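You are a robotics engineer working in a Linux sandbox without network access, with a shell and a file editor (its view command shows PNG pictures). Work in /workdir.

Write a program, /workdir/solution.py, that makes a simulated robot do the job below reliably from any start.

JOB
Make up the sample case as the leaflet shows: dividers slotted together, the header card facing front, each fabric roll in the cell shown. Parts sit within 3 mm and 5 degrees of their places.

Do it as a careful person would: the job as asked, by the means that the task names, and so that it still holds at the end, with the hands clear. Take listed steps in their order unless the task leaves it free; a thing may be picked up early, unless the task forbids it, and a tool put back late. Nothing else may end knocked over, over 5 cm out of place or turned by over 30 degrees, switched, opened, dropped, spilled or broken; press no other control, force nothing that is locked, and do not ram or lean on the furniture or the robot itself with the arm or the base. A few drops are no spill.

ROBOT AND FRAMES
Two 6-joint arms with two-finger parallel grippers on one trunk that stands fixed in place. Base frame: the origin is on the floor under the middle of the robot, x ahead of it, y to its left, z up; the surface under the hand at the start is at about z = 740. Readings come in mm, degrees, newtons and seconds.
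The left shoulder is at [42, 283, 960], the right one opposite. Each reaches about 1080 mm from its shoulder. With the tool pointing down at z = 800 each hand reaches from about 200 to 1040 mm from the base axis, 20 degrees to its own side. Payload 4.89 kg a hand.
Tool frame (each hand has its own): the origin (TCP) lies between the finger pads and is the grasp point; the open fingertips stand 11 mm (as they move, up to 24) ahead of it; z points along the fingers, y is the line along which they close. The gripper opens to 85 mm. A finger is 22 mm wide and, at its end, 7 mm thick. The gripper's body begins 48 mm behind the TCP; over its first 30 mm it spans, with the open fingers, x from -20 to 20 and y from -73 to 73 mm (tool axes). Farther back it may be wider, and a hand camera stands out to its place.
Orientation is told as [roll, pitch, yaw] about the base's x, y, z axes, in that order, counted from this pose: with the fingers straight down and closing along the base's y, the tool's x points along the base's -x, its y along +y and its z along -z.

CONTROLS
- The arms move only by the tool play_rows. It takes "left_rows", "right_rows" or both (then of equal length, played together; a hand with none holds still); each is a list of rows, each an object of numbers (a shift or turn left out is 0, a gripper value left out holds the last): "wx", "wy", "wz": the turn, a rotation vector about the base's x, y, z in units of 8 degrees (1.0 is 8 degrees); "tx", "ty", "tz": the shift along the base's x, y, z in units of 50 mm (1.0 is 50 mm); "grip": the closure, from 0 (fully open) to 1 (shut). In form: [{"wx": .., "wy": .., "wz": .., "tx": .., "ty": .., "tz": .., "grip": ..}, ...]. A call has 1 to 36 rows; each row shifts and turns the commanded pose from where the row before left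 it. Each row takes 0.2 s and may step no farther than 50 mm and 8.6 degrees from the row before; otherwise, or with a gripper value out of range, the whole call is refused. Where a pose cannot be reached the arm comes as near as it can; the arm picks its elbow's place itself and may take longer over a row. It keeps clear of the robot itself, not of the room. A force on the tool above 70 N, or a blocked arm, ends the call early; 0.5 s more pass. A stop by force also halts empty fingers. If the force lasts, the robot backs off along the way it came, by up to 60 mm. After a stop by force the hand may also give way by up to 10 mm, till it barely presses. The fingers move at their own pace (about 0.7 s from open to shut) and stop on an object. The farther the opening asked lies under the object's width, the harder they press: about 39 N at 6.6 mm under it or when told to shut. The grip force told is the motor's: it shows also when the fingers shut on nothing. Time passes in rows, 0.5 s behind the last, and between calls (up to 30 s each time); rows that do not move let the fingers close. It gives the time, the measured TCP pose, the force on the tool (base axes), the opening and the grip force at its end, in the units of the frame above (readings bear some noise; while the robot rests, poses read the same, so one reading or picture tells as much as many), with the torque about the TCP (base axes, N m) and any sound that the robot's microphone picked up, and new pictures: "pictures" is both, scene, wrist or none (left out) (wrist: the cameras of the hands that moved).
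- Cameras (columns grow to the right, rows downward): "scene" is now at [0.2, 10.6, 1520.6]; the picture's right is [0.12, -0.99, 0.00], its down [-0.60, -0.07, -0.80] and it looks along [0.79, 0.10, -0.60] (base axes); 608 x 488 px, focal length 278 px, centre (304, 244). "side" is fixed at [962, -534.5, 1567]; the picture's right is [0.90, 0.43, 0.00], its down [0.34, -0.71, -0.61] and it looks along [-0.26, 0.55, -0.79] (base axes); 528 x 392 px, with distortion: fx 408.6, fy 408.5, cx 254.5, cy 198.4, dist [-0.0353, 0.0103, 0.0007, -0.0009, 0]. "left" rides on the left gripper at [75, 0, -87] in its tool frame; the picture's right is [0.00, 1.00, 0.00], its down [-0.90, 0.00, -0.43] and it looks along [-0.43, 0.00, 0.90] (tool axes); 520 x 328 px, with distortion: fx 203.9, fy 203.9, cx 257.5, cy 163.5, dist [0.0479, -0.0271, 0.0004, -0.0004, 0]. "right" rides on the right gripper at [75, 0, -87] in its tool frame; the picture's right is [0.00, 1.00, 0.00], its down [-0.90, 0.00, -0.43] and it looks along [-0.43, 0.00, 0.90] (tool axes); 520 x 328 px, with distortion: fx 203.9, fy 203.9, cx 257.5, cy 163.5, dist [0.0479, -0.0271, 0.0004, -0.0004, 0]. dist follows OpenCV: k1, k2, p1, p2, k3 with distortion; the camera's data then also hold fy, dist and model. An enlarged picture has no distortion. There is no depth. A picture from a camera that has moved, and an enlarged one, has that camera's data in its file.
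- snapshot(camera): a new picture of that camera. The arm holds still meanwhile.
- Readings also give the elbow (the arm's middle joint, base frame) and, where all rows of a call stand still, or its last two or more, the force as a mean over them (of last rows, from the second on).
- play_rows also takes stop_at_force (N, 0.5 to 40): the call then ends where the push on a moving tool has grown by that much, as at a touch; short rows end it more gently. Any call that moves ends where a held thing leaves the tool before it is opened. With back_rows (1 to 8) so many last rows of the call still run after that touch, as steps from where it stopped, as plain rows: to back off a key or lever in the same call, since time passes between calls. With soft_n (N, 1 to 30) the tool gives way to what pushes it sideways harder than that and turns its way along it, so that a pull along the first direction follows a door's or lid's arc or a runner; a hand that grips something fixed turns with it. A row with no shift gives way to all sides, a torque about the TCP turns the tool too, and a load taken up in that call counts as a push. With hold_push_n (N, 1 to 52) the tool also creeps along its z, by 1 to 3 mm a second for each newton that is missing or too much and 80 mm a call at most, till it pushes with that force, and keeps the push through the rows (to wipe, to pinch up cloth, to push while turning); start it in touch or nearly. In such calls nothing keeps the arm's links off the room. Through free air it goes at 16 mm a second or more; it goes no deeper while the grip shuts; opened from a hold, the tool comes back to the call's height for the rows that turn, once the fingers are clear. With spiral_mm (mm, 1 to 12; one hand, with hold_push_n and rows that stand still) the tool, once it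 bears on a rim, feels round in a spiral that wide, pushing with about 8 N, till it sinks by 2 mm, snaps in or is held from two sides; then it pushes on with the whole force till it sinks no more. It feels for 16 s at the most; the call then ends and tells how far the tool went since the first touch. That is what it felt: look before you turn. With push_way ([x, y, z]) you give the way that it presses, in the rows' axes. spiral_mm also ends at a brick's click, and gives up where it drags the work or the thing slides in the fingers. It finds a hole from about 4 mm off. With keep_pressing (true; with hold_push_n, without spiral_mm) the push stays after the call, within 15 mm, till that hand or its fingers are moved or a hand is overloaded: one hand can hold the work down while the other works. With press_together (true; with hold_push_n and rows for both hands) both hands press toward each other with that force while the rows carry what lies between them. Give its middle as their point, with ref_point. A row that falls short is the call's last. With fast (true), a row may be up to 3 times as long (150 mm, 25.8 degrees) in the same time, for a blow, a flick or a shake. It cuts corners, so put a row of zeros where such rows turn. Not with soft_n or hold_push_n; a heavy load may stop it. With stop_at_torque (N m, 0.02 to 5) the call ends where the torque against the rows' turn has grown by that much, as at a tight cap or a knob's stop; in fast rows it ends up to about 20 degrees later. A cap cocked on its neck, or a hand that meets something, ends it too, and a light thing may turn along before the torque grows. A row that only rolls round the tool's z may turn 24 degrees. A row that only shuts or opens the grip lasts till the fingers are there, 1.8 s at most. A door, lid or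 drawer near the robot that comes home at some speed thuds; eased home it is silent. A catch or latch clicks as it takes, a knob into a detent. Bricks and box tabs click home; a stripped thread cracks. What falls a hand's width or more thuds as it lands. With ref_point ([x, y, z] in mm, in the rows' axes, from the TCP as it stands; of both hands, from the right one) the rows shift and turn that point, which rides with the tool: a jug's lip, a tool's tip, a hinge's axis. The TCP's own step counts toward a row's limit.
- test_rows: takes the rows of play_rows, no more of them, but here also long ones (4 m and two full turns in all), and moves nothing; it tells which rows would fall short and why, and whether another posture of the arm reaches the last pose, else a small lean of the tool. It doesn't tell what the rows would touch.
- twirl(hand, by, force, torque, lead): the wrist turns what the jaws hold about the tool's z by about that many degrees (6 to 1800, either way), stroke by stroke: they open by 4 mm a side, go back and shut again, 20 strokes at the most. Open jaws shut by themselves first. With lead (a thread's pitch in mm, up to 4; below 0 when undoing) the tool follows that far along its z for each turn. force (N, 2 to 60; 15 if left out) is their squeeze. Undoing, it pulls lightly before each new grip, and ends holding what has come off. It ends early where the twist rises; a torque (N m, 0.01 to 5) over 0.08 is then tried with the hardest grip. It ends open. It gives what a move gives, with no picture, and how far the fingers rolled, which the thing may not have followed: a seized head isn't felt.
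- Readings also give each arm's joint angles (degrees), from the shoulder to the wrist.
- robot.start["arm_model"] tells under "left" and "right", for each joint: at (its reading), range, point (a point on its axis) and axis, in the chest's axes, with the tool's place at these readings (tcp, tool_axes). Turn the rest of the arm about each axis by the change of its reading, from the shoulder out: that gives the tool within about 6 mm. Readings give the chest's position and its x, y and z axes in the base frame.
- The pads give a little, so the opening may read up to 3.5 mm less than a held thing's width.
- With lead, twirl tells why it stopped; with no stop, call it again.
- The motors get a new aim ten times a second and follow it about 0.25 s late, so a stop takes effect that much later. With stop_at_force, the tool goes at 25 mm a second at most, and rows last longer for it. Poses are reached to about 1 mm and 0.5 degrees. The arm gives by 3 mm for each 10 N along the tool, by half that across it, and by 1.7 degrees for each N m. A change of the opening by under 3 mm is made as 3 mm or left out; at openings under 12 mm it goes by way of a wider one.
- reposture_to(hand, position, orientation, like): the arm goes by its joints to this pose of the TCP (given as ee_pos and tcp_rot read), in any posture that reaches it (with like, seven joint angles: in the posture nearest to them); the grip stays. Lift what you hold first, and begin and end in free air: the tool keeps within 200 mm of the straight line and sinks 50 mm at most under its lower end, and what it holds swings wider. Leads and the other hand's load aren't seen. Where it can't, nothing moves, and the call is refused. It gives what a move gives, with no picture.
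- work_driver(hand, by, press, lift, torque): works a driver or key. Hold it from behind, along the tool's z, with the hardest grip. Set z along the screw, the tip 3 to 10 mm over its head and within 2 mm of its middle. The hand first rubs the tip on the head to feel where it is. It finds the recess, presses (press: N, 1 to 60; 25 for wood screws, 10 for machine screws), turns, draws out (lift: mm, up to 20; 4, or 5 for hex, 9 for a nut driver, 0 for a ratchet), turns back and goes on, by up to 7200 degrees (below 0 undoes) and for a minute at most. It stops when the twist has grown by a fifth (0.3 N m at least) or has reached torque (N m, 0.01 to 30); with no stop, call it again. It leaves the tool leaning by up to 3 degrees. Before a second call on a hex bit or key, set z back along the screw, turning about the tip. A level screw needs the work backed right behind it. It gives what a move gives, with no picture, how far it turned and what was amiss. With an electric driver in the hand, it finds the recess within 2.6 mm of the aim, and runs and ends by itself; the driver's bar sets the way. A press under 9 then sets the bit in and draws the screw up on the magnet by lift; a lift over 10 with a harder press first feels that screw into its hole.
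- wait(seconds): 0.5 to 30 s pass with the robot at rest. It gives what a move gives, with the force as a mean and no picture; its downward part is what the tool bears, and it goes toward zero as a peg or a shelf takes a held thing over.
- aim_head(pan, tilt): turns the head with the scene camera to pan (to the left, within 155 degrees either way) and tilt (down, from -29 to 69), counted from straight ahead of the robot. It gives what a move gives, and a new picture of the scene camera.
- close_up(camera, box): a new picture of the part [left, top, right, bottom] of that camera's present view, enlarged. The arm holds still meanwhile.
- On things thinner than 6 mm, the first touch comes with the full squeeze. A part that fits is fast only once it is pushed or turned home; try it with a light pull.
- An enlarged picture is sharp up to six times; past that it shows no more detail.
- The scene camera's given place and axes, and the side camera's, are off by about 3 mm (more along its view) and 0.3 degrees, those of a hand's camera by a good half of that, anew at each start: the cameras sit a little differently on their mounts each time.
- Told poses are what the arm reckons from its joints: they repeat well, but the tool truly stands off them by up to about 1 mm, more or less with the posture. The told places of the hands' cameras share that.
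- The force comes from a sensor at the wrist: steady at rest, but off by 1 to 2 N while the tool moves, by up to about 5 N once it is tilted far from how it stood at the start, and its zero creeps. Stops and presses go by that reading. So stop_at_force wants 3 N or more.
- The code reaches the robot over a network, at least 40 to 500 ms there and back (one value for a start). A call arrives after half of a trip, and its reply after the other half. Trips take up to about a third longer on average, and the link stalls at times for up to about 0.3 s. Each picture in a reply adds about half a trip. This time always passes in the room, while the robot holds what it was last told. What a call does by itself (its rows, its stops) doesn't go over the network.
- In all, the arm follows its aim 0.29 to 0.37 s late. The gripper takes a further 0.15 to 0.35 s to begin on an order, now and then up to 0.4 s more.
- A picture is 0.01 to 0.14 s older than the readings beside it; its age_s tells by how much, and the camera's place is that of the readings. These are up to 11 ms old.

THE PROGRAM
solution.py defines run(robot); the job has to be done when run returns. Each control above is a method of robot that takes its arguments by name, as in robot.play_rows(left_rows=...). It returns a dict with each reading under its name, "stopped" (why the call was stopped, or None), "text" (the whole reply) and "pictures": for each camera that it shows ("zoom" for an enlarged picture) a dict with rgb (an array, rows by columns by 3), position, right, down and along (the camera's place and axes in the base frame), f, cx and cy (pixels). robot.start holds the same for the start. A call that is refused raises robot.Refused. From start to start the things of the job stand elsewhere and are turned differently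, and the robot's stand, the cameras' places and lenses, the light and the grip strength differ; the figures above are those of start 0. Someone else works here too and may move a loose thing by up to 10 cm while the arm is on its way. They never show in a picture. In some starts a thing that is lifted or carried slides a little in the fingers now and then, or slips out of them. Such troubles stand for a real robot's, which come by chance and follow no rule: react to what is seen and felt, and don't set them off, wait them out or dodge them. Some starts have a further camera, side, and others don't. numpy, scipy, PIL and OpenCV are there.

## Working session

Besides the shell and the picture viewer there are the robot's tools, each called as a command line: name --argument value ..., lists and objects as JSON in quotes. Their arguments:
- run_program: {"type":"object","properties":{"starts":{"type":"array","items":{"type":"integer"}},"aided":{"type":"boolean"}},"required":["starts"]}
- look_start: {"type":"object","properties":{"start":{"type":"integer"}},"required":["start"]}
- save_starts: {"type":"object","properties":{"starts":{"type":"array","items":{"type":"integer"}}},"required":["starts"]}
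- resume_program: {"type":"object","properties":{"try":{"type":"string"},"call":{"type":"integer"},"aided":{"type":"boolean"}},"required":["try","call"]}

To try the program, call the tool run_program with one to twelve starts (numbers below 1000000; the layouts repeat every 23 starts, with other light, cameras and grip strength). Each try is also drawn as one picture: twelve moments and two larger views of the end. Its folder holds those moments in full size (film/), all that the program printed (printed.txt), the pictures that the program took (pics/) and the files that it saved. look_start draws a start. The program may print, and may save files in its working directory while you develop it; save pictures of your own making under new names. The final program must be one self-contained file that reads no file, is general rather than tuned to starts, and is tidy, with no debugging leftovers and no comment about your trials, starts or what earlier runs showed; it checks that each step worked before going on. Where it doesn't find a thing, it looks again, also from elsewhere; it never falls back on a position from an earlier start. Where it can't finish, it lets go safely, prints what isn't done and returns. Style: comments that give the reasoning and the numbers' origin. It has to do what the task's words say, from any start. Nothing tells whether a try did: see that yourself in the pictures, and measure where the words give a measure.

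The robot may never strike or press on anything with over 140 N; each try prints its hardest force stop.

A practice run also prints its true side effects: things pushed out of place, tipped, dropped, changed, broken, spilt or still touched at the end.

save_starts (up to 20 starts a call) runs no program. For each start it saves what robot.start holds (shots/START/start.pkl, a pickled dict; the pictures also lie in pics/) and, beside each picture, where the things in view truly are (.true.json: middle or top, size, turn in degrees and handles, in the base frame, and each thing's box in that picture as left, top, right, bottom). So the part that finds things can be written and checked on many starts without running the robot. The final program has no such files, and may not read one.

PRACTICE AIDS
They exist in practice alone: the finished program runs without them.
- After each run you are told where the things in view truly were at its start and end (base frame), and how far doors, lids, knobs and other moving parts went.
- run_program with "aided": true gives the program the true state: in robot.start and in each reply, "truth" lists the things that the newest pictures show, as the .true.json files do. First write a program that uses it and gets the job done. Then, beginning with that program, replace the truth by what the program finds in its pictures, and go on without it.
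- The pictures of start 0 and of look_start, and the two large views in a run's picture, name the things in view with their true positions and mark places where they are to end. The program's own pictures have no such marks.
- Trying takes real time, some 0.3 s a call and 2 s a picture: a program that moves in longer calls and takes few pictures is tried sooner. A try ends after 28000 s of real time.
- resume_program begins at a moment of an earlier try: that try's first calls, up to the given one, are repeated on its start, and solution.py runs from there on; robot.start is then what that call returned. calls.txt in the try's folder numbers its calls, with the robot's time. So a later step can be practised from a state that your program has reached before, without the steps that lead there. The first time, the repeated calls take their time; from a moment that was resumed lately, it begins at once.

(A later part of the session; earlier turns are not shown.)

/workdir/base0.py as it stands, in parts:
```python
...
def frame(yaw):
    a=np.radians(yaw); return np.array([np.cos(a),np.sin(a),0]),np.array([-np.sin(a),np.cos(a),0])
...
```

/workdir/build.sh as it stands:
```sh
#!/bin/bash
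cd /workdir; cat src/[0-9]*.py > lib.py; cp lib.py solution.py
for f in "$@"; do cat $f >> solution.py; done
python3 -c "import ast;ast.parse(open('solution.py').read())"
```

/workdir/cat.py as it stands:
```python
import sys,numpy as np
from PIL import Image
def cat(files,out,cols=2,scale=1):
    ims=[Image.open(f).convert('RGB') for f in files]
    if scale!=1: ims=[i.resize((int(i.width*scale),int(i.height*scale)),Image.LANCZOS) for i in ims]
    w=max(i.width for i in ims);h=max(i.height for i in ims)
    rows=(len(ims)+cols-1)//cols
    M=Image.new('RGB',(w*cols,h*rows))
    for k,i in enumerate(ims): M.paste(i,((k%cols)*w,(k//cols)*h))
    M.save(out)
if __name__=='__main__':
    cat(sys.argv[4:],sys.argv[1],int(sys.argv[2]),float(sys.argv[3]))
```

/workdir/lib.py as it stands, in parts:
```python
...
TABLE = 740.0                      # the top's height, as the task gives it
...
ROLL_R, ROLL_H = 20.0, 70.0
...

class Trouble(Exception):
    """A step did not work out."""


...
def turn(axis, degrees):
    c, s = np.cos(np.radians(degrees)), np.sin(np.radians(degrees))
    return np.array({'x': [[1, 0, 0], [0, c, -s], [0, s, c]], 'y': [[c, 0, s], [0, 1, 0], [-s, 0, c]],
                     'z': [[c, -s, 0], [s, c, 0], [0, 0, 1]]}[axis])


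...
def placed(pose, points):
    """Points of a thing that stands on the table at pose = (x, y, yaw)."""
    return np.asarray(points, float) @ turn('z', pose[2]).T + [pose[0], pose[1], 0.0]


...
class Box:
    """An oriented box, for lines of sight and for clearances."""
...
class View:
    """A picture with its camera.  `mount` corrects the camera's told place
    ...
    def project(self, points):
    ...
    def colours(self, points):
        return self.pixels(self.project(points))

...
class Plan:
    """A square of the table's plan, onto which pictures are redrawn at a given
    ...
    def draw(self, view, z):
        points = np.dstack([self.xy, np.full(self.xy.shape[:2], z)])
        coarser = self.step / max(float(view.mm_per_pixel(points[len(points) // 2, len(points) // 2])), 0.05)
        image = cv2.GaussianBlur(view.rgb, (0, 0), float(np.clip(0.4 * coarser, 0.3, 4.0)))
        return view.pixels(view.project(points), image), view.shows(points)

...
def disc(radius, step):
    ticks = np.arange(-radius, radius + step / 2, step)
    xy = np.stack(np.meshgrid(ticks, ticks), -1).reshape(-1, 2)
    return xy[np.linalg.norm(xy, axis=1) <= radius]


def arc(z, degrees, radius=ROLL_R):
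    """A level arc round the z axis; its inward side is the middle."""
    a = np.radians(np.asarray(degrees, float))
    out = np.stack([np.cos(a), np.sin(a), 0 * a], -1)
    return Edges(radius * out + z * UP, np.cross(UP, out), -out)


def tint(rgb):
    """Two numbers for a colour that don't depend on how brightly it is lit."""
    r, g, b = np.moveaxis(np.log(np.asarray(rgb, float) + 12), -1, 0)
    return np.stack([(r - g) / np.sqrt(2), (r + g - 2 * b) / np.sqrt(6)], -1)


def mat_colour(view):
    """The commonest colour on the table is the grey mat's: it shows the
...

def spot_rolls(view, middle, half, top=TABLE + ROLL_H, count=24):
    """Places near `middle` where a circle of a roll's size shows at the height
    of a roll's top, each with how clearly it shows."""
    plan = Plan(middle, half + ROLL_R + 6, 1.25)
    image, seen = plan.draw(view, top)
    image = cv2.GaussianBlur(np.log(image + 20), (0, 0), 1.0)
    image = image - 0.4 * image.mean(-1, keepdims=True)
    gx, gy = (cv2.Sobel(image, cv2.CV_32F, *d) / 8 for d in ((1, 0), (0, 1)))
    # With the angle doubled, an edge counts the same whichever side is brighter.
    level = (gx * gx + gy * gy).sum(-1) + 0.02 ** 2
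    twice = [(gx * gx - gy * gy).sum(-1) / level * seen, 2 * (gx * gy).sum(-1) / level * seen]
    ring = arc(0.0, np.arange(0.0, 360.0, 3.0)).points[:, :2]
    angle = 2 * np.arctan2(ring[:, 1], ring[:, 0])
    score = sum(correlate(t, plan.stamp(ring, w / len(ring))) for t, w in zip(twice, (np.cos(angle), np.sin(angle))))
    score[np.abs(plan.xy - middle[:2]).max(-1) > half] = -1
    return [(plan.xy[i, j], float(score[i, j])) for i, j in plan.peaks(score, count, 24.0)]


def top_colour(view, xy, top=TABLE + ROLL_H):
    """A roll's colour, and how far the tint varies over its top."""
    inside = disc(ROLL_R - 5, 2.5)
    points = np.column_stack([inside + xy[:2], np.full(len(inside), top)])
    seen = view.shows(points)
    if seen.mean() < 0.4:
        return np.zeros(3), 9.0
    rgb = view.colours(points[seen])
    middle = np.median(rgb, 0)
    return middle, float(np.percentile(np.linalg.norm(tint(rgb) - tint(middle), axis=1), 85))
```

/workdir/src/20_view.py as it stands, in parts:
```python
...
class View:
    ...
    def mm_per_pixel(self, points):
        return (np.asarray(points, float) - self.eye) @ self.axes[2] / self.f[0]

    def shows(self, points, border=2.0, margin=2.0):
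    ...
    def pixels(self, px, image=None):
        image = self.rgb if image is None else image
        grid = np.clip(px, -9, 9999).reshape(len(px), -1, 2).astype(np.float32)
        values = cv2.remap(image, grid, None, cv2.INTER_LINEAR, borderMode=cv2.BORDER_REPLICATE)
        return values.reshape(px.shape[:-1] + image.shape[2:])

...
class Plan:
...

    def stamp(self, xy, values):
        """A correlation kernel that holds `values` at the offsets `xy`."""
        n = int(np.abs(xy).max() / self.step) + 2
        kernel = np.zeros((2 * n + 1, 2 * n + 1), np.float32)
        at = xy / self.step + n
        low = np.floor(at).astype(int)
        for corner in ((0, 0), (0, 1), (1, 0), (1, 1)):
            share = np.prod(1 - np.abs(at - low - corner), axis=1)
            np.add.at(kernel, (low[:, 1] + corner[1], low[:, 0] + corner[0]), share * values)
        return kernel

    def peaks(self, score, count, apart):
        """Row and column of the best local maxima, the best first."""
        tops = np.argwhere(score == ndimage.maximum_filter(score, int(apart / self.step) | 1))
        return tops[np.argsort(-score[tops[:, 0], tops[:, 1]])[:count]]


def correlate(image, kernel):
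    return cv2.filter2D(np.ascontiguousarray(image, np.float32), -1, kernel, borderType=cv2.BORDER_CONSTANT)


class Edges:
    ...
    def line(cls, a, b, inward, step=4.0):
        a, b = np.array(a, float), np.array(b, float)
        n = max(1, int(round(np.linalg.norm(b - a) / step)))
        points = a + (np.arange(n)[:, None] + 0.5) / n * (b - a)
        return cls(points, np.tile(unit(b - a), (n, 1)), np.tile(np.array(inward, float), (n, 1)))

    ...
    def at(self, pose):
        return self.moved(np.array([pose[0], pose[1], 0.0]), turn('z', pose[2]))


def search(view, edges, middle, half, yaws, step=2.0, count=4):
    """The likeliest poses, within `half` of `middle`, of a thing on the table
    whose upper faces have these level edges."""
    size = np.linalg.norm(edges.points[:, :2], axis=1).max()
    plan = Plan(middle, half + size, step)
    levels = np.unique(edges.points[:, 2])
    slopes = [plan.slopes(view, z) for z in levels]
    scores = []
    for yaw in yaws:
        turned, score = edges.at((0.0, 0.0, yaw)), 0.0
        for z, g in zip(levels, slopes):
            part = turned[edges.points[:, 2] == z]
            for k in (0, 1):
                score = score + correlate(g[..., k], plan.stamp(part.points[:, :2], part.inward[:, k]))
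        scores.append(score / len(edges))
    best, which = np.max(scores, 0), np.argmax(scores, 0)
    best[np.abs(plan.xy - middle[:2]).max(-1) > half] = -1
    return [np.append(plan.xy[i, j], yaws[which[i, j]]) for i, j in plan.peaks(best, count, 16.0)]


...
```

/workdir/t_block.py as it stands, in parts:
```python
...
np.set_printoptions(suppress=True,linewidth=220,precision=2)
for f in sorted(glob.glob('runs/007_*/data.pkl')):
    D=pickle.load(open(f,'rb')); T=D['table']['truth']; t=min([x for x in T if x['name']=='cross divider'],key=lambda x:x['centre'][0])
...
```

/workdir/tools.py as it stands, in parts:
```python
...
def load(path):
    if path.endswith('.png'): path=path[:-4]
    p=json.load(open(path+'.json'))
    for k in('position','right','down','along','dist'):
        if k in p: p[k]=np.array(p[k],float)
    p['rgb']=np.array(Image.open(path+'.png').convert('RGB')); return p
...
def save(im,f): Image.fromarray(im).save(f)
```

View /workdir/v/a.png

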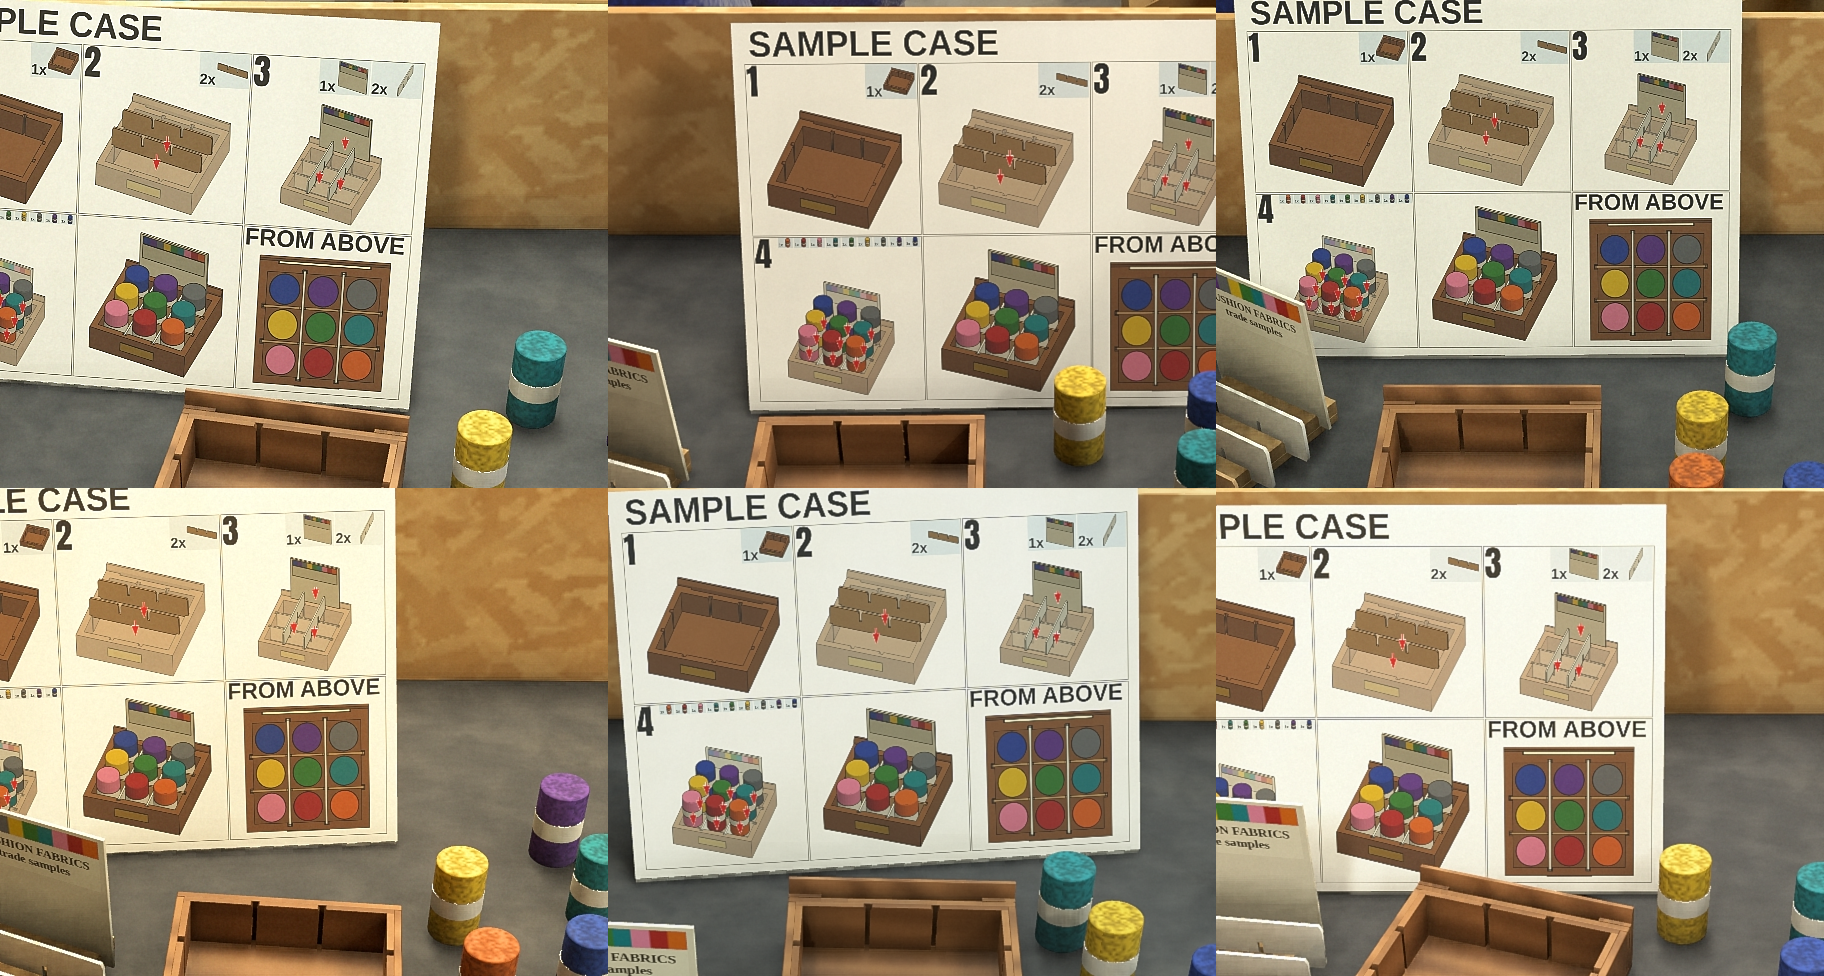

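View /workdir/v/b.png

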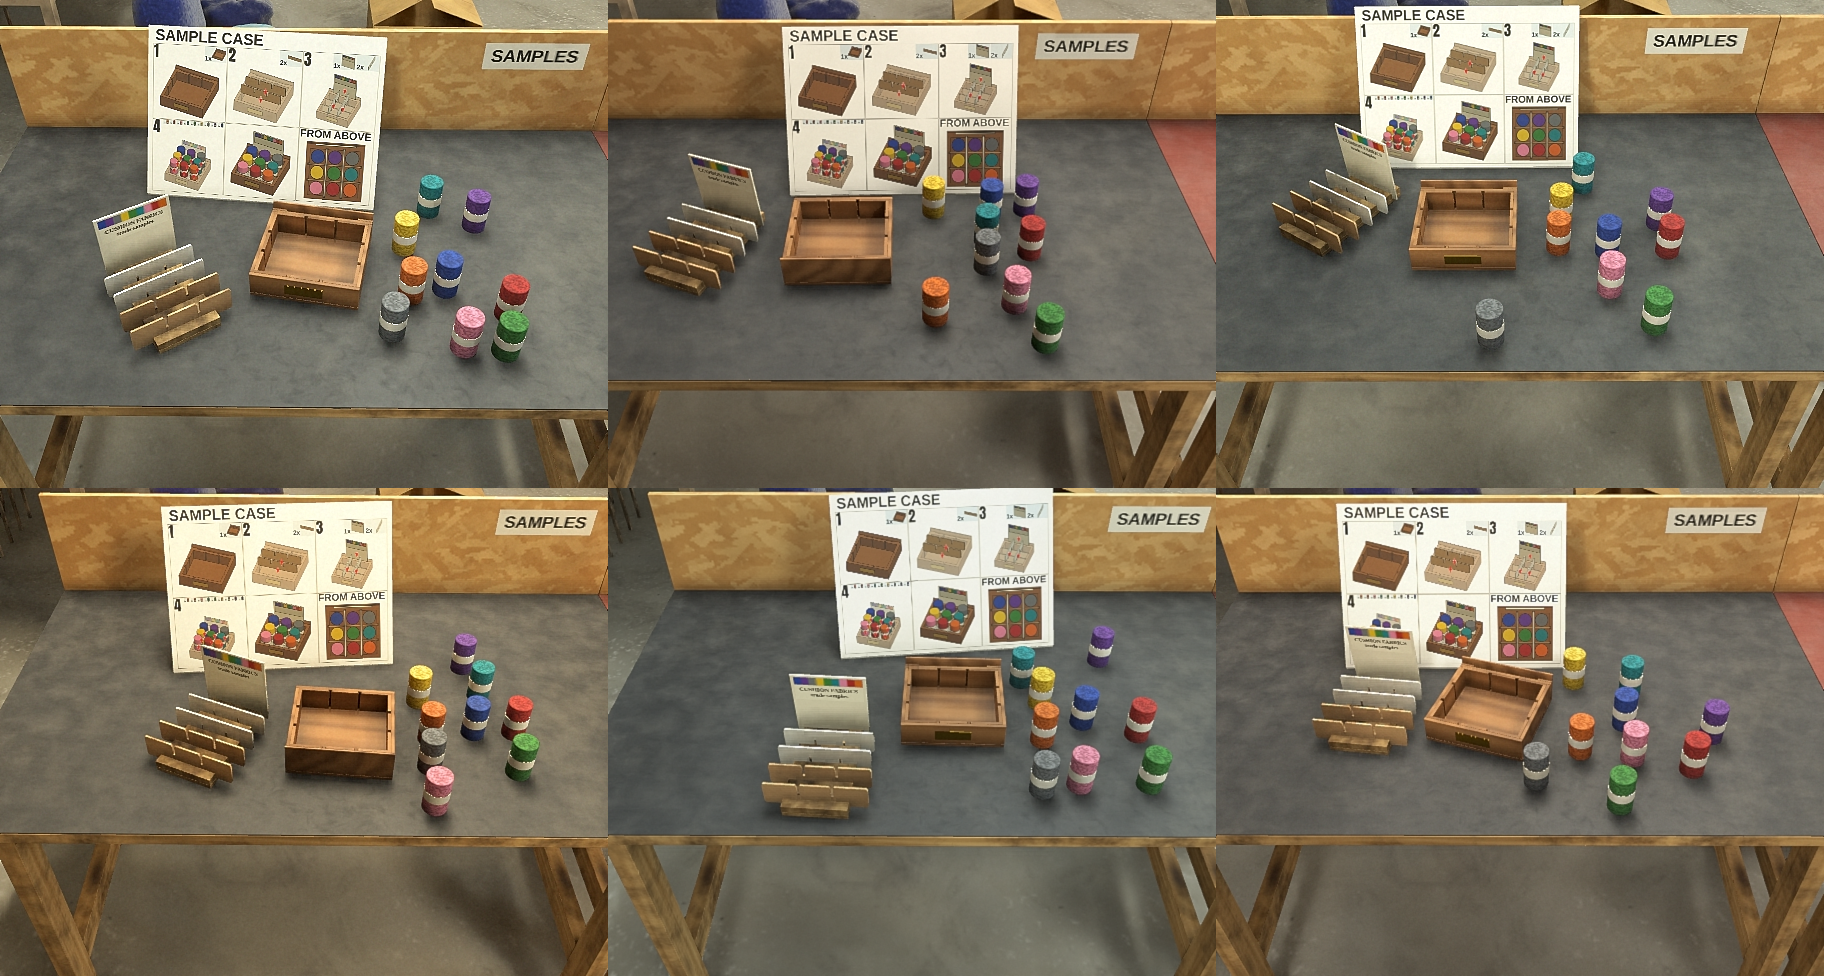

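```bash
cd /workdir && python3 - <<'E'
import json,pickle,glob,numpy as np
L={}
for s in range(23):
    d=pickle.load(open(f'shots/{s}/start.pkl','rb'))
    t=json.load(open(f'shots/{s}/pics/000_scene.true.json'))['things']
    c=[x for x in t if x['name']=='sample case']
    card=[x for x in t if x['name']=='header card']
    b=[x for x in t if x['name']=='slotted block']
    lo=[x for x in t if x['name']=='long divider']
    r=[x['centre'][:2] for x in t if x['name']=='fabric roll']
    print(s,'case',c[0]['centre'][:2],(c[0]['yaw']+90+180)%360-180,'card',[(x['centre'][:2],(x['yaw']+90+180)%360-180) for x in card],'blk',[x['centre'][:2] for x in b],len(r),'far',max(round(np.hypot(a-60,b+420)) for a,b in r), 'ymax',max(b for a,b in r),'ymin',min(b for a,b in r),'xmin',min(a for a,b in r),'xmax',max(a for a,b in r), d['chest position'])
print(d['arm_model']['left'])
E
```

```text
0 case [789.0, -10.0] -11.0 card [([778.0, 269.0], 33.0)] blk [[714.0, 226.0]] 9 far 894 ymax -127.0 ymin -308.0 xmin 611.0 xmax 931.0 [0.0, 0.1, 959.9]
1 case [785.0, 23.0] 3.0 card [([948.0, 243.0], 0.0)] blk [] 9 far 946 ymax -59.0 ymin -332.0 xmin 641.0 xmax 976.0 [-0.0, -0.2, 960.0]
2 case [835.0, 128.0] -179.0 card [([908.0, 326.0], -21.0)] blk [] 9 far 957 ymax -28.0 ymin -195.0 xmin 630.0 xmax 940.0 [-0.1, 0.1, 959.9]
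3 case [852.0, 106.0] 0.0 card [([975.0, 293.0], -33.0)] blk [] 9 far 981 ymax 56.0 ymin -236.0 xmin 622.0 xmax 988.0 [-0.1, -0.0, 960.0]
4 case [830.0, -20.0] 1.0 card [([925.0, 221.0], 14.0)] blk [] 9 far 902 ymax -166.0 ymin -375.0 xmin 702.0 xmax 927.0 [-0.0, -0.1, 959.8]
5 case [890.0, 70.0] -6.0 card [([852.0, 289.0], 9.0)] blk [[776.0, 277.0]] 9 far 995 ymax 29.0 ymin -257.0 xmin 676.0 xmax 1019.0 [0.2, -0.2, 960.2]
6 case [818.0, -58.0] 175.0 card [([887.0, 124.0], -24.0)] blk [[816.0, 156.0]] 9 far 970 ymax -196.0 ymin -353.0 xmin 672.0 xmax 1022.0 [-0.0, 0.1, 960.1]
7 case [853.0, -20.0] 0.0 card [([984.0, 195.0], -2.0)] blk [[907.0, 197.0]] 9 far 942 ymax -172.0 ymin -377.0 xmin 677.0 xmax 987.0 [0.0, -0.1, 959.8]
8 case [888.0, -57.0] -2.0 card [([825.0, 144.0], -4.0)] blk [[748.0, 150.0]] 9 far 984 ymax -186.0 ymin -367.0 xmin 705.0 xmax 1041.0 [0.0, -0.2, 959.9]
9 case [832.0, 8.0] -13.0 card [([888.0, 187.0], -31.0)] blk [[822.0, 227.0]] 9 far 892 ymax -110.0 ymin -320.0 xmin 663.0 xmax 937.0 [0.1, -0.1, 960.1]
10 case [821.0, 20.0] -1.0 card [([884.0, 238.0], 1.0)] blk [[806.0, 237.0]] 9 far 984 ymax -62.0 ymin -332.0 xmin 667.0 xmax 1014.0 [-0.1, -0.1, 960.0]
11 case [768.0, 19.0] -7.0 card [([745.0, 249.0], 3.0)] blk [[668.0, 245.0]] 9 far 828 ymax -120.0 ymin -306.0 xmin 588.0 xmax 865.0 [-0.1, -0.0, 960.1]
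12 case [855.0, -25.0] -5.0 card [([946.0, 153.0], -13.0)] blk [] 9 far 960 ymax -158.0 ymin -355.0 xmin 702.0 xmax 1004.0 [-0.0, -0.1, 960.0]
13 case [823.0, 11.0] 6.0 card [([900.0, 183.0], -15.0)] blk [[825.0, 203.0]] 9 far 1002 ymax -70.0 ymin -330.0 xmin 706.0 xmax 1041.0 [-0.0, 0.0, 960.0]
14 case [874.0, 62.0] -18.0 card [([964.0, 256.0], -7.0)] blk [] 9 far 973 ymax -16.0 ymin -314.0 xmin 672.0 xmax 974.0 [-0.2, 0.1, 960.0]
15 case [795.0, 113.0] -2.0 card [([873.0, 320.0], 3.0)] blk [[796.0, 317.0]] 9 far 874 ymax 4.0 ymin -193.0 xmin 557.0 xmax 857.0 [-0.0, 0.1, 960.0]
16 case [851.0, 157.0] -15.0 card [([816.0, 427.0], 27.0)] blk [[747.0, 392.0]] 9 far 933 ymax 76.0 ymin -171.0 xmin 617.0 xmax 931.0 [-0.0, 0.1, 959.9]
17 case [824.0, -31.0] 7.0 card [([935.0, 199.0], 13.0)] blk [[860.0, 182.0]] 9 far 943 ymax -123.0 ymin -386.0 xmin 687.0 xmax 968.0 [-0.0, -0.1, 960.1]
18 case [843.0, 126.0] -177.0 card [([951.0, 323.0], -7.0)] blk [[875.0, 332.0]] 9 far 932 ymax 85.0 ymin -219.0 xmin 634.0 xmax 912.0 [0.0, 0.1, 960.2]
19 case [831.0, 51.0] -8.0 card [([819.0, 263.0], -6.0)] blk [[742.0, 272.0]] 9 far 1015 ymax -14.0 ymin -275.0 xmin 721.0 xmax 991.0 [0.1, 0.1, 960.0]
20 case [764.0, 74.0] -6.0 card [([833.0, 259.0], -14.0)] blk [[759.0, 278.0]] 9 far 955 ymax 19.0 ymin -256.0 xmin 635.0 xmax 908.0 [-0.1, -0.1, 960.2]
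21 case [842.0, 121.0] -10.0 card [([858.0, 326.0], -21.0)] blk [[786.0, 353.0]] 9 far 983 ymax -21.0 ymin -264.0 xmin 687.0 xmax 985.0 [0.1, -0.1, 959.9]
22 case [801.0, 43.0] 78.0 card [([837.0, 275.0], 2.0)] blk [[760.0, 272.0]] 9 far 907 ymax -96.0 ymin -266.0 xmin 706.0 xmax 943.0 [0.1, 0.0, 960.0]
{'at': [12.15, 7.97, 0.0, 89.28, 97.34, 89.94, 12.2], 'range': [[-170.0, 170.0], [-95.0, 112.0], [0.0, 0.0], [2.0, 164.0], [-66.0, 273.0], [-170.0, 170.0], [-175.0, 175.0]], 'point': [[60.0, 420.0, 0.0], [31.0, 285.1, 0.0], [31.0, 285.1, 0.0], [116.1, 400.8, 420.9], [496.3, 318.9, 371.4], [469.6, 194.8, 371.4], [567.5, 173.6, 271.6]], 'axis': [[0.0, 0.0, -1.0], [0.2104, 0.9776, 0.0], [0.0, 0.0, 0.0], [0.2104, 0.9776, 0.0], [-0.2104, -0.9776, 0.0], [0.9776, -0.2104, 0.0015], [-0.0013, 0.0013, 1.0]], 'slides': [False, False, False, False, False, False, False], 'tcp': [567.7, 173.4, 129.5], 'tool_axes': [[-1.0, -0.001, -0.0013], [-0.001, 1.0, -0.0013], [0.0013, -0.0013, -1.0]]}
```

```bash
cd /workdir && cat > t_leaf0.py <<'E'
from lib import *
import pickle,glob
from PIL import Image
np.set_printoptions(suppress=True,linewidth=200,precision=2)
ims=[]
for i,f in enumerate(sorted(glob.glob('runs/007_*/data.pkl'))):
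    D=pickle.load(open(f,'rb')); v=View(D['scene']['pic'])
    v=View(D['table']['pic'])
    p=Plan((850,0),450,2.0); im,seen=p.draw(v,TABLE)
    im=(im*seen[...,None]).astype(np.uint8).transpose(1,0,2)[::-1,::-1].copy()
    for x in range(500,1300,100):
        r=int((1300-x)/2); im[r,::3]=(0,255,255); cv2.putText(im,str(x),(0,r-1),0,0.35,(255,255,0),1)
    Image.fromarray(im).save(f'v/t{i}.png')
    print(f,D['table']['pic']['f'],D['leaflet']['pic']['f'],v.eye)
E
python3 t_leaf0.py; python3 cat.py v/a.png 4 1 v/t[0-7].png
```

```text
runs/007_start23/data.pkl 662.9 1485.6 [  -2.5    0.  1513.3]
runs/007_start25/data.pkl 663.1 1527.0 [  -2.4   -0.1 1513.4]
runs/007_start26/data.pkl 662.9 1498.5 [  -2.4    0.1 1513.3]
runs/007_start29/data.pkl 663.0 1512.9 [  -2.3   -0.1 1513.5]
runs/007_start31/data.pkl 663.1 1575.0 [  -2.4   -0.2 1513.3]
runs/007_start37/data.pkl 663.0 1561.6 [  -2.4    0.  1513.3]
runs/007_start41/data.pkl 663.0 1373.2 [  -2.5   -0.2 1513.3]
runs/007_start45/data.pkl 663.0 1495.6 [  -2.4    0.  1513.3]
```

View /workdir/v/a.png

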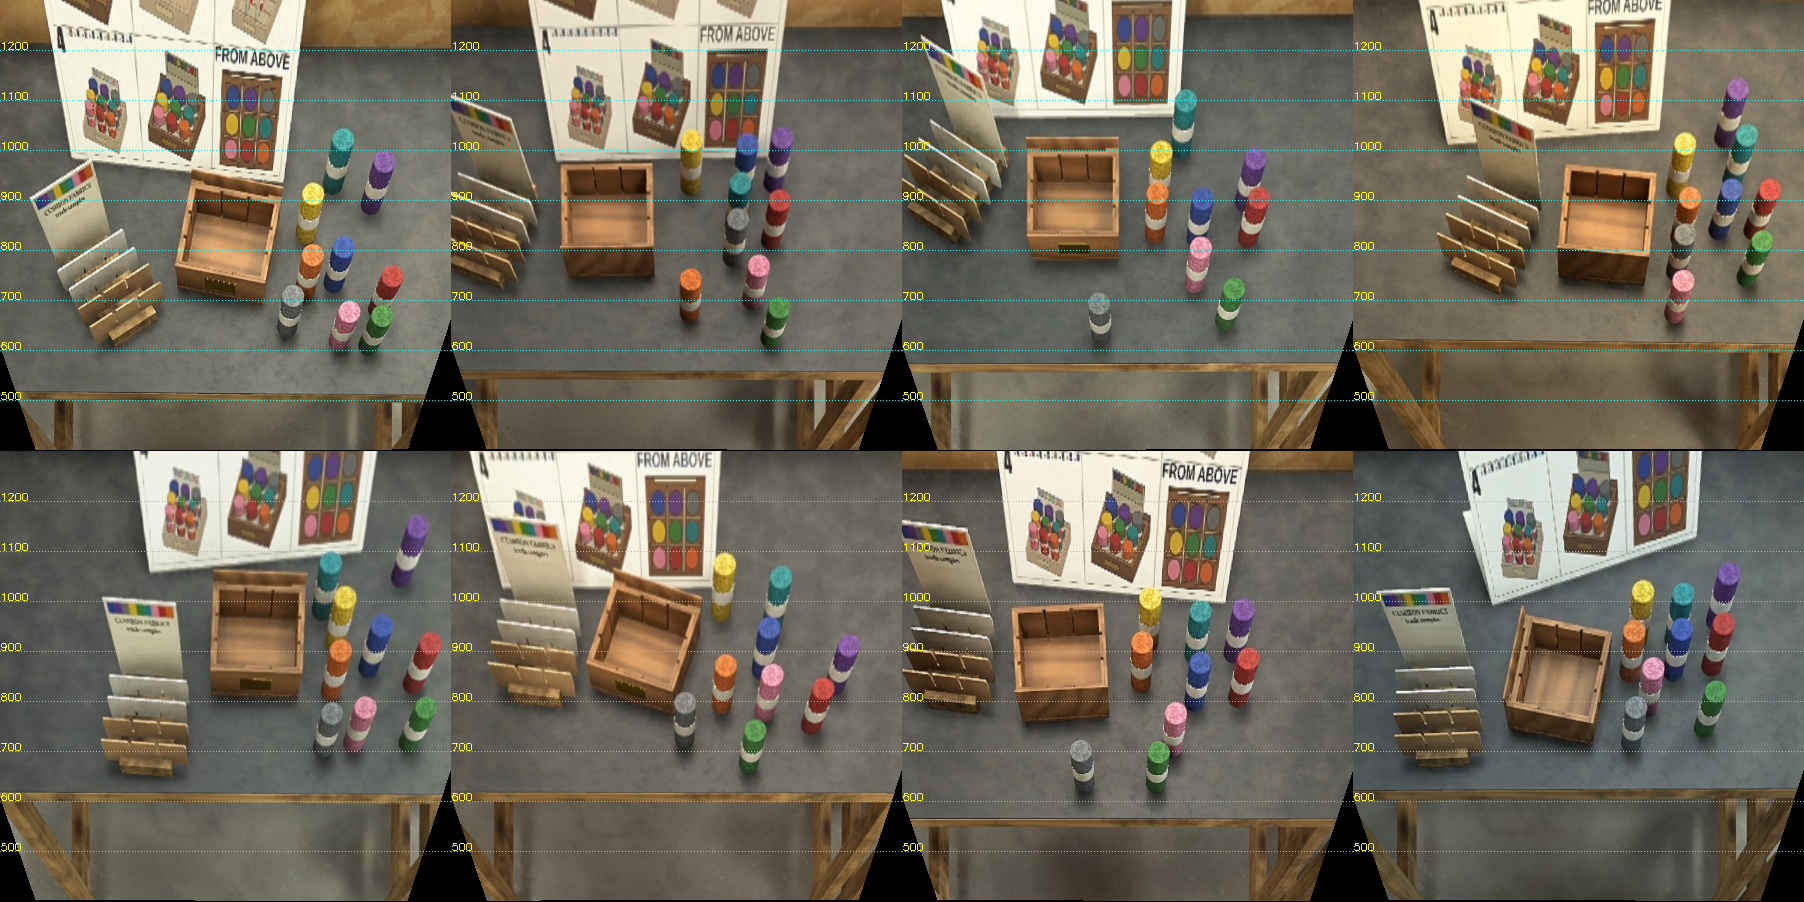

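```bash
cd /workdir && cat > t_leaf1.py <<'E'
from lib import *
import pickle,glob
from PIL import Image
np.set_printoptions(suppress=True,linewidth=200,precision=2)
for i,f in enumerate(sorted(glob.glob('runs/007_*/data.pkl'))):
    D=pickle.load(open(f,'rb')); v=View(D['table']['pic'])
    g=v.rgb.min(2); m=(g>0.72*np.percentile(g,97)).astype(np.uint8)
    m=cv2.morphologyEx(m,cv2.MORPH_CLOSE,np.ones((5,5),np.uint8))
    n,l,st,c=cv2.connectedComponentsWithStats(m); k=1+np.argmax(st[1:,4])
    h=cv2.convexHull(np.argwhere(l==k)[:,::-1].astype(np.int32))
    for e in (2,3,4,6,8,12):
        q=cv2.approxPolyDP(h,e,True)[:,0]
        if len(q)==4: break
    if len(q)!=4: print(f,'no'); continue
    q=q[np.argsort(q[:,1])]; top=q[:2][np.argsort(q[:2,0])]; bot=q[2:][np.argsort(q[2:,0])]
    px=np.vstack([bot,top]).astype(float)
    def pts(x,uv):
        a=np.radians(x[5]); return placed(x[:3],np.array([[w*np.sin(a),-u,742+w*np.cos(a)] for u,w in uv]))
    r=least_squares(lambda x:(v.project(pts(x,[(-x[3]/2,0),(x[3]/2,0),(-x[3]/2,x[4]),(x[3]/2,x[4])]))-px).ravel(),[1000,0,0,420,300,20])
    print(f,r.x,np.abs(r.fun).max())
    x=r.x
    v=View(D['leaflet']['pic'])
    U,W=np.meshgrid(np.arange(0,220,.5),np.arange(170,-10,-.5))
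    P=pts(x,np.stack([U.ravel(),W.ravel()],1)).reshape(U.shape+(3,))
    im=v.colours(P).astype(np.uint8).copy()
    for u in range(0,220,20): im[::3,2*u]=(0,255,255); cv2.putText(im,str(u),(2*u,10),0,0.33,(255,0,0),1)
    for w in range(0,170,20): im[2*(170-w),::3]=(0,255,255); cv2.putText(im,str(w),(0,2*(170-w)),0,0.33,(255,0,0),1)
    Image.fromarray(im).save(f'v/t{i}.png')
E
python3 t_leaf1.py; python3 cat.py v/a.png 4 1 v/t[0-7].png
```

```text
runs/007_start23/data.pkl [899.98 130.88   1.41 494.3  333.21  11.56] 7.213680278886841
runs/007_start25/data.pkl [984.55  19.73   3.07 419.82 773.55 -42.81] 7.852553307892066
runs/007_start26/data.pkl no
runs/007_start29/data.pkl [1026.02   37.03    5.27  415.54  801.67  -44.33] 13.598904707211773
runs/007_start31/data.pkl [1079.64  -66.      5.15  413.41  469.02  -28.49] 5.864138011806517
runs/007_start37/data.pkl [1026.25  136.81   -0.24  420.81  300.55   28.73] 0.7118509736497458
runs/007_start41/data.pkl [1016.86    5.63    1.42  419.06  793.31  -44.21] 7.83968432318693
runs/007_start45/data.pkl [1057.83   -9.95   -1.27  400.5   867.04  -46.72] 21.97039322101253
```

View /workdir/v/a.png

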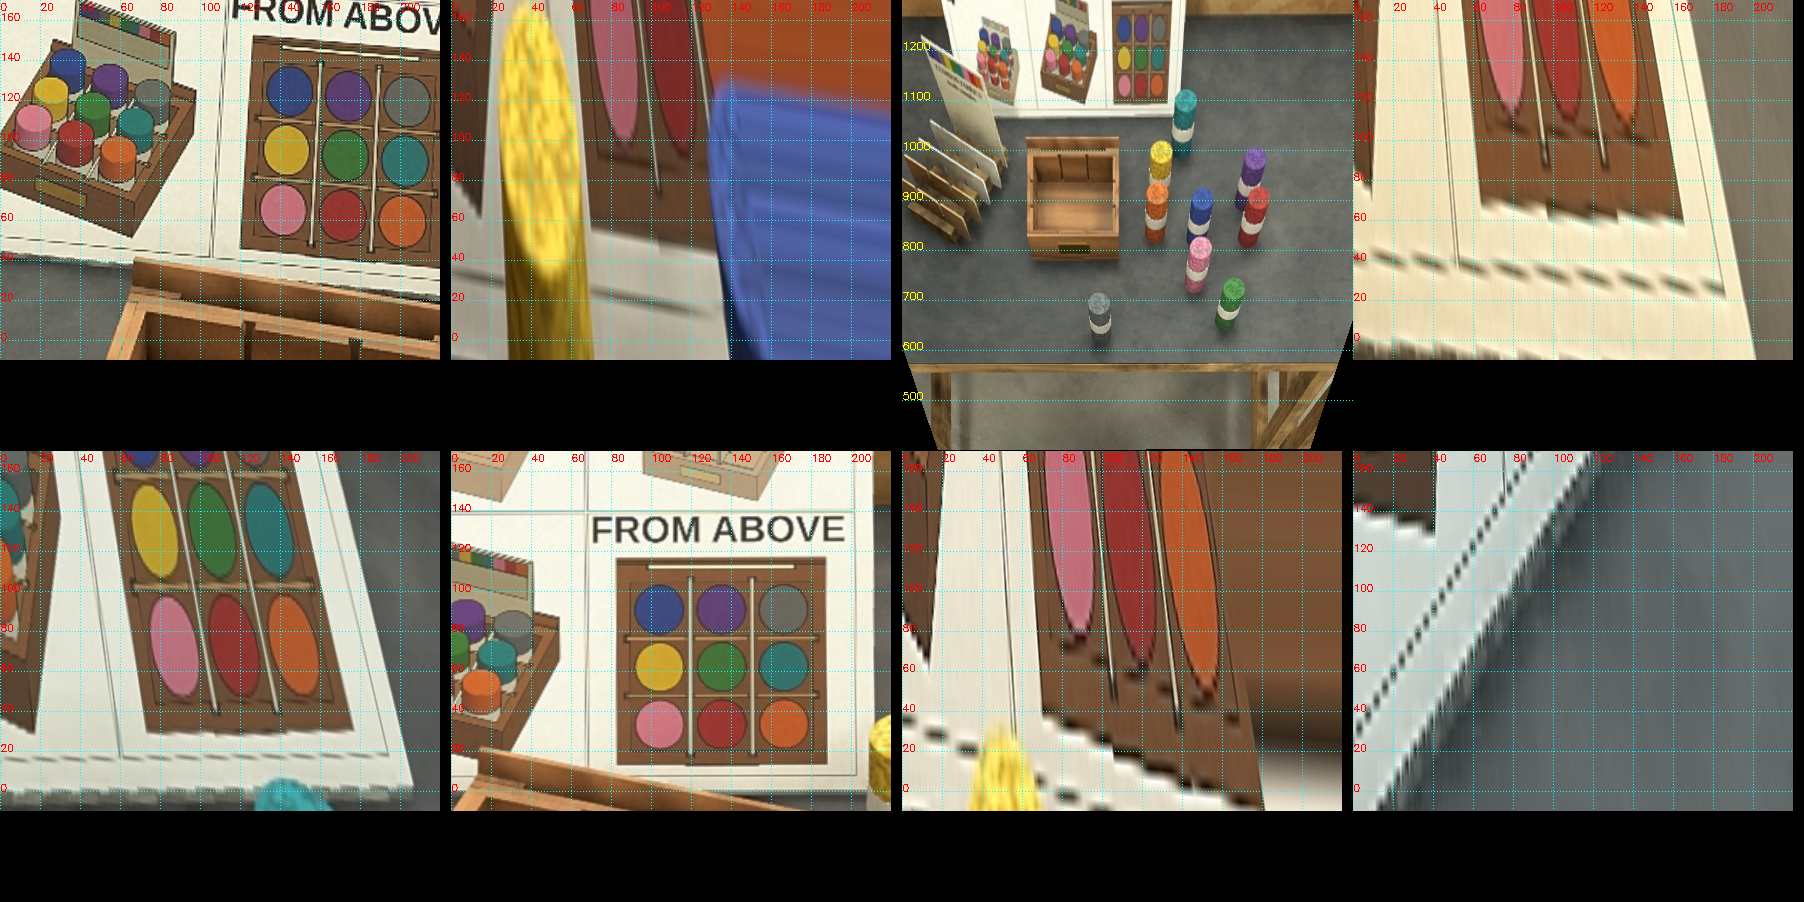

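```bash
cd /workdir && python3 - <<'E'
s=open('src/40_rolls.py').read()
a=s.index('def spot_rolls'); b=s.index('def top_colour')
s=s[:a]+'''def ring_score(image, seen, radius):
    """How clearly a circle of this radius (in pixels) shows round each pixel."""
    image = cv2.GaussianBlur(np.log(image + 20), (0, 0), 1.0)
    image = image - 0.4 * image.mean(-1, keepdims=True)
    gx, gy = (cv2.Sobel(image, cv2.CV_32F, *d) / 8 for d in ((1, 0), (0, 1)))
    # With the angle doubled, an edge counts the same whichever side is brighter.
    level = (gx * gx + gy * gy).sum(-1) + 0.02 ** 2
    twice = [(gx * gx - gy * gy).sum(-1) / level * seen, 2 * (gx * gy).sum(-1) / level * seen]
    ring = arc(0.0, np.arange(0.0, 360.0, 3.0), radius).points[:, :2]
    angle = 2 * np.arctan2(ring[:, 1], ring[:, 0])
    return sum(correlate(t, stamp(ring, w / len(ring))) for t, w in zip(twice, (np.cos(angle), np.sin(angle))))


def spot_rolls(view, middle, half, top=TABLE + ROLL_H, count=24):
    """Places near `middle` where a circle of a roll's size shows at the height
    of a roll's top, each with how clearly it shows."""
    plan = Plan(middle, half + ROLL_R + 6, 1.25)
    score = ring_score(*plan.draw(view, top), ROLL_R / plan.step)
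    score[np.abs(plan.xy - middle[:2]).max(-1) > half] = -1
    return [(plan.xy[i, j], float(score[i, j])) for i, j in plan.peaks(score, count, 24.0)]


'''+s[b:]
open('src/40_rolls.py','w').write(s)
s=open('src/20_view.py').read()
a=s.index('    def stamp'); b=s.index('    def peaks')
s=s[:a]+s[b:]
s=s.replace('''def correlate(''','''def stamp(offsets, values):
    """A correlation kernel that holds `values` at these offsets (in pixels)."""
    n = int(np.abs(offsets).max()) + 2
    kernel = np.zeros((2 * n + 1, 2 * n + 1), np.float32)
    low = np.floor(offsets + n).astype(int)
    for corner in ((0, 0), (0, 1), (1, 0), (1, 1)):
        share = np.prod(1 - np.abs(offsets + n - low - corner), axis=1)
        np.add.at(kernel, (low[:, 1] + corner[1], low[:, 0] + corner[0]), share * values)
    return kernel


def correlate(''')
s=s.replace("plan.stamp(part.points[:, :2], part.inward[:, k])","stamp(part.points[:, :2] / step, part.inward[:, k])")
open('src/20_view.py','w').write(s)
E
cat > src/45_leaflet.py <<'E'


# ---------------------------------------------------------------- the leaflet and the table

def on_sheet(right, up):
    """Points of the leaflet, from the middle of its foot, in its own frame."""
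    right, up = np.broadcast_arrays(np.asarray(right, float), np.asarray(up, float))
    return np.stack([up * np.sin(np.radians(SHEET_LEAN)), -right,
                     TABLE + 2 + up * np.cos(np.radians(SHEET_LEAN))], -1)


def leaflet_box(pose):
    return Box((0, -SHEET[0] / 2, 0), (20, SHEET[0] / 2, SHEET[1]), (pose[0], pose[1], TABLE),
               turn('z', pose[2]) @ turn('y', SHEET_LEAN))


def find_leaflet(view, middle, half):
    """The leaflet's pose, from the three by three discs of its plan, and how
    clearly they show."""
    discs = on_sheet(*DISCS.T)
    radius = DISC_R / view.mm_per_pixel(np.append(middle[:2], discs[4, 2]))
    rings = np.max([ring_score(view.rgb, 1.0, radius * k) for k in (0.88, 1.0, 1.12)], 0)
    plan = Plan(middle, half, 3.0)
    ground = np.dstack([plan.xy, np.zeros(plan.xy.shape[:2])])
    best = (-1.0, None)
    for yaw in np.arange(-32.0, 33.0, 4.0):
        offsets = placed((0, 0, yaw), discs - discs[4] * (1, 1, 0))
        score = np.mean([view.pixels(view.project(ground + offset), rings) for offset in offsets], 0)
        i, j = np.unravel_index(np.argmax(score), score.shape)
        if score[i, j] > best[0]:
            best = float(score[i, j]), np.append(plan.xy[i, j] - placed((0, 0, yaw), discs[4])[:2], yaw)
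    return best[1], best[0]


def disc_colours(view, pose):
    """The colour of each of the plan's discs, or None where it is hidden."""
    colours = []
    for middle in DISCS:
        points = placed(pose, on_sheet(*(middle + disc(DISC_R - 4, 2.0)).T))
        seen = view.shows(points, margin=4.0)
        colours.append(np.median(view.colours(points[seen]), 0) if seen.mean() > 0.25 else None)
    return colours


def find_table_edge(view):
    """The x of the table's front edge at its farthest from the robot.  The edge
    is where the grey mat gives way to a wooden rim, in a straight line."""
    plan = Plan((600.0, 0.0), 300.0, 2.0)
    image, seen = plan.draw(view, TABLE)
    warmth = np.log(image[..., 0] + 10) - np.log(image[..., 2] + 10)
    step = np.clip(np.roll(warmth, 2, 1) - np.roll(warmth, -2, 1), -0.3, 0.3) * seen
    rows, columns = np.indices(step.shape)
    lines = [(step[rows, np.clip(columns + np.round(k * (rows - len(rows) / 2)).astype(int), 2, len(rows) - 3)]
              .mean(0), k) for k in np.arange(-0.1, 0.101, 0.005)]
    profile, k = max(lines, key=lambda line: line[0].max())
    return float(plan.xy[0, np.argmax(profile), 0] + 300 * abs(k))
E
python3 - <<'E'
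s=open('/workdir/src/10_head.py').read()
s=s.replace('''

class Trouble''','''
# The leaflet is an A3 sheet on a leaning stand.  DISCS are the middles of the
# nine discs of its plan "from above", row by row from the card's end.
SHEET, SHEET_LEAN, DISC_R = (420.0, 297.0), 30.0, 12.0
DISCS = np.array([(135.0 + 31.0 * j, 62.0 + 28.7 * i) for i in (1, 0, -1) for j in (-1, 0, 1)])


class Trouble''')
open('/workdir/src/10_head.py','w').write(s)
E
./build.sh; cat > t_leaf.py <<'E'
from lib import *
import pickle,glob,time
np.set_printoptions(suppress=True,linewidth=200,precision=2)
LC=[];RC=[]
for i,f in enumerate(sorted(glob.glob('runs/007_*/data.pkl'))):
    D=pickle.load(open(f,'rb')); v=View(D['table']['pic'])
    t=time.time(); pose,s=find_leaflet(v,np.array([1080.,-50]),300); t1=time.time()-t
    mat=mat_colour(v)
    print(f[9:16],pose,round(s,2),round(t1,1),'edge',find_table_edge(v),'mat',mat)
    c=np.array(disc_colours(v,pose)); LC.append(np.c_[tint(c/mat*90),np.log(c/mat).mean(1)])
    sp=spot_rolls(v,np.array([820.,-120]),300)[:9]
    r=np.array([top_colour(v,xy)[0] for xy,_ in sp]); r=np.c_[tint(r/mat*90),np.log(r/mat).mean(1)]
    a,b=linear_sum_assignment(np.linalg.norm(LC[-1][:,None,:2]-r[None,:,:2],axis=2)); RC.append(r[b])
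LC=np.array(LC);RC=np.array(RC)
for k,n in enumerate('blue purple grey yellow green teal pink red orange'.split()):
    print(n,LC[:,k].mean(0),LC[:,k].std(0),'|',RC[:,k].mean(0),RC[:,k].std(0))
E
python3 t_leaf.py
```

```text
start23 [960.09  94.    -8.  ] 0.91 0.4 edge 514.0 mat [114.89 114.34 104.36]
start25 [983.  28.   0.] 0.85 0.4 edge 561.0 mat [101.08  97.81  90.13]
start26 [1067.  109.    0.] 0.93 0.4 edge 577.0 mat [103.03 104.5   95.96]
start29 [1024.66   49.51    4.  ] 0.92 0.3 edge 619.0 mat [119.94 111.02  92.76]
start31 [1081.66  -61.49    4.  ] 0.91 0.4 edge 616.0 mat [95.64 97.13 89.46]
start37 [1025.  136.    0.] 0.93 0.4 edge 619.5 mat [107.88 104.07  95.95]
start41 [1010.49   14.83   -4.  ] 0.92 0.4 edge 564.0 mat [105.52 102.89  96.3 ]
start45 [1055.7   -35.74   20.  ] 0.91 0.4 edge 625.0 mat [93.01 97.14 94.44]
blue [-0.13 -0.52 -0.23] [0.01 0.02 0.08] | [-0.15 -0.53  0.12] [0.   0.01 0.03]
purple [ 0.22 -0.34 -0.14] [0.01 0.02 0.07] | [ 0.2  -0.33  0.25] [0.01 0.01 0.03]
grey [-0.   -0.   -0.02] [0.01 0.02 0.06] | [-0.02 -0.04  0.31] [0.   0.01 0.03]
yellow [0.12 0.9  0.1 ] [0.   0.02 0.08] | [0.06 0.65 0.49] [0.03 0.11 0.03]
green [-0.33  0.23 -0.31] [0.01 0.02 0.07] | [-0.32  0.2   0.05] [0.01 0.01 0.04]
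teal [-0.47 -0.29 -0.18] [0.01 0.02 0.06] | [-0.48 -0.32  0.2 ] [0.01 0.01 0.04]
pink [0.34 0.07 0.33] [0.01 0.01 0.07] | [0.25 0.01 0.61] [0.03 0.01 0.03]
red [ 0.6   0.37 -0.32] [0.   0.02 0.08] | [0.54 0.33 0.06] [0.01 0.01 0.03]
orange [ 0.44  0.66 -0.1 ] [0.01 0.03 0.06] | [0.34 0.59 0.27] [0.03 0.05 0.03]
```

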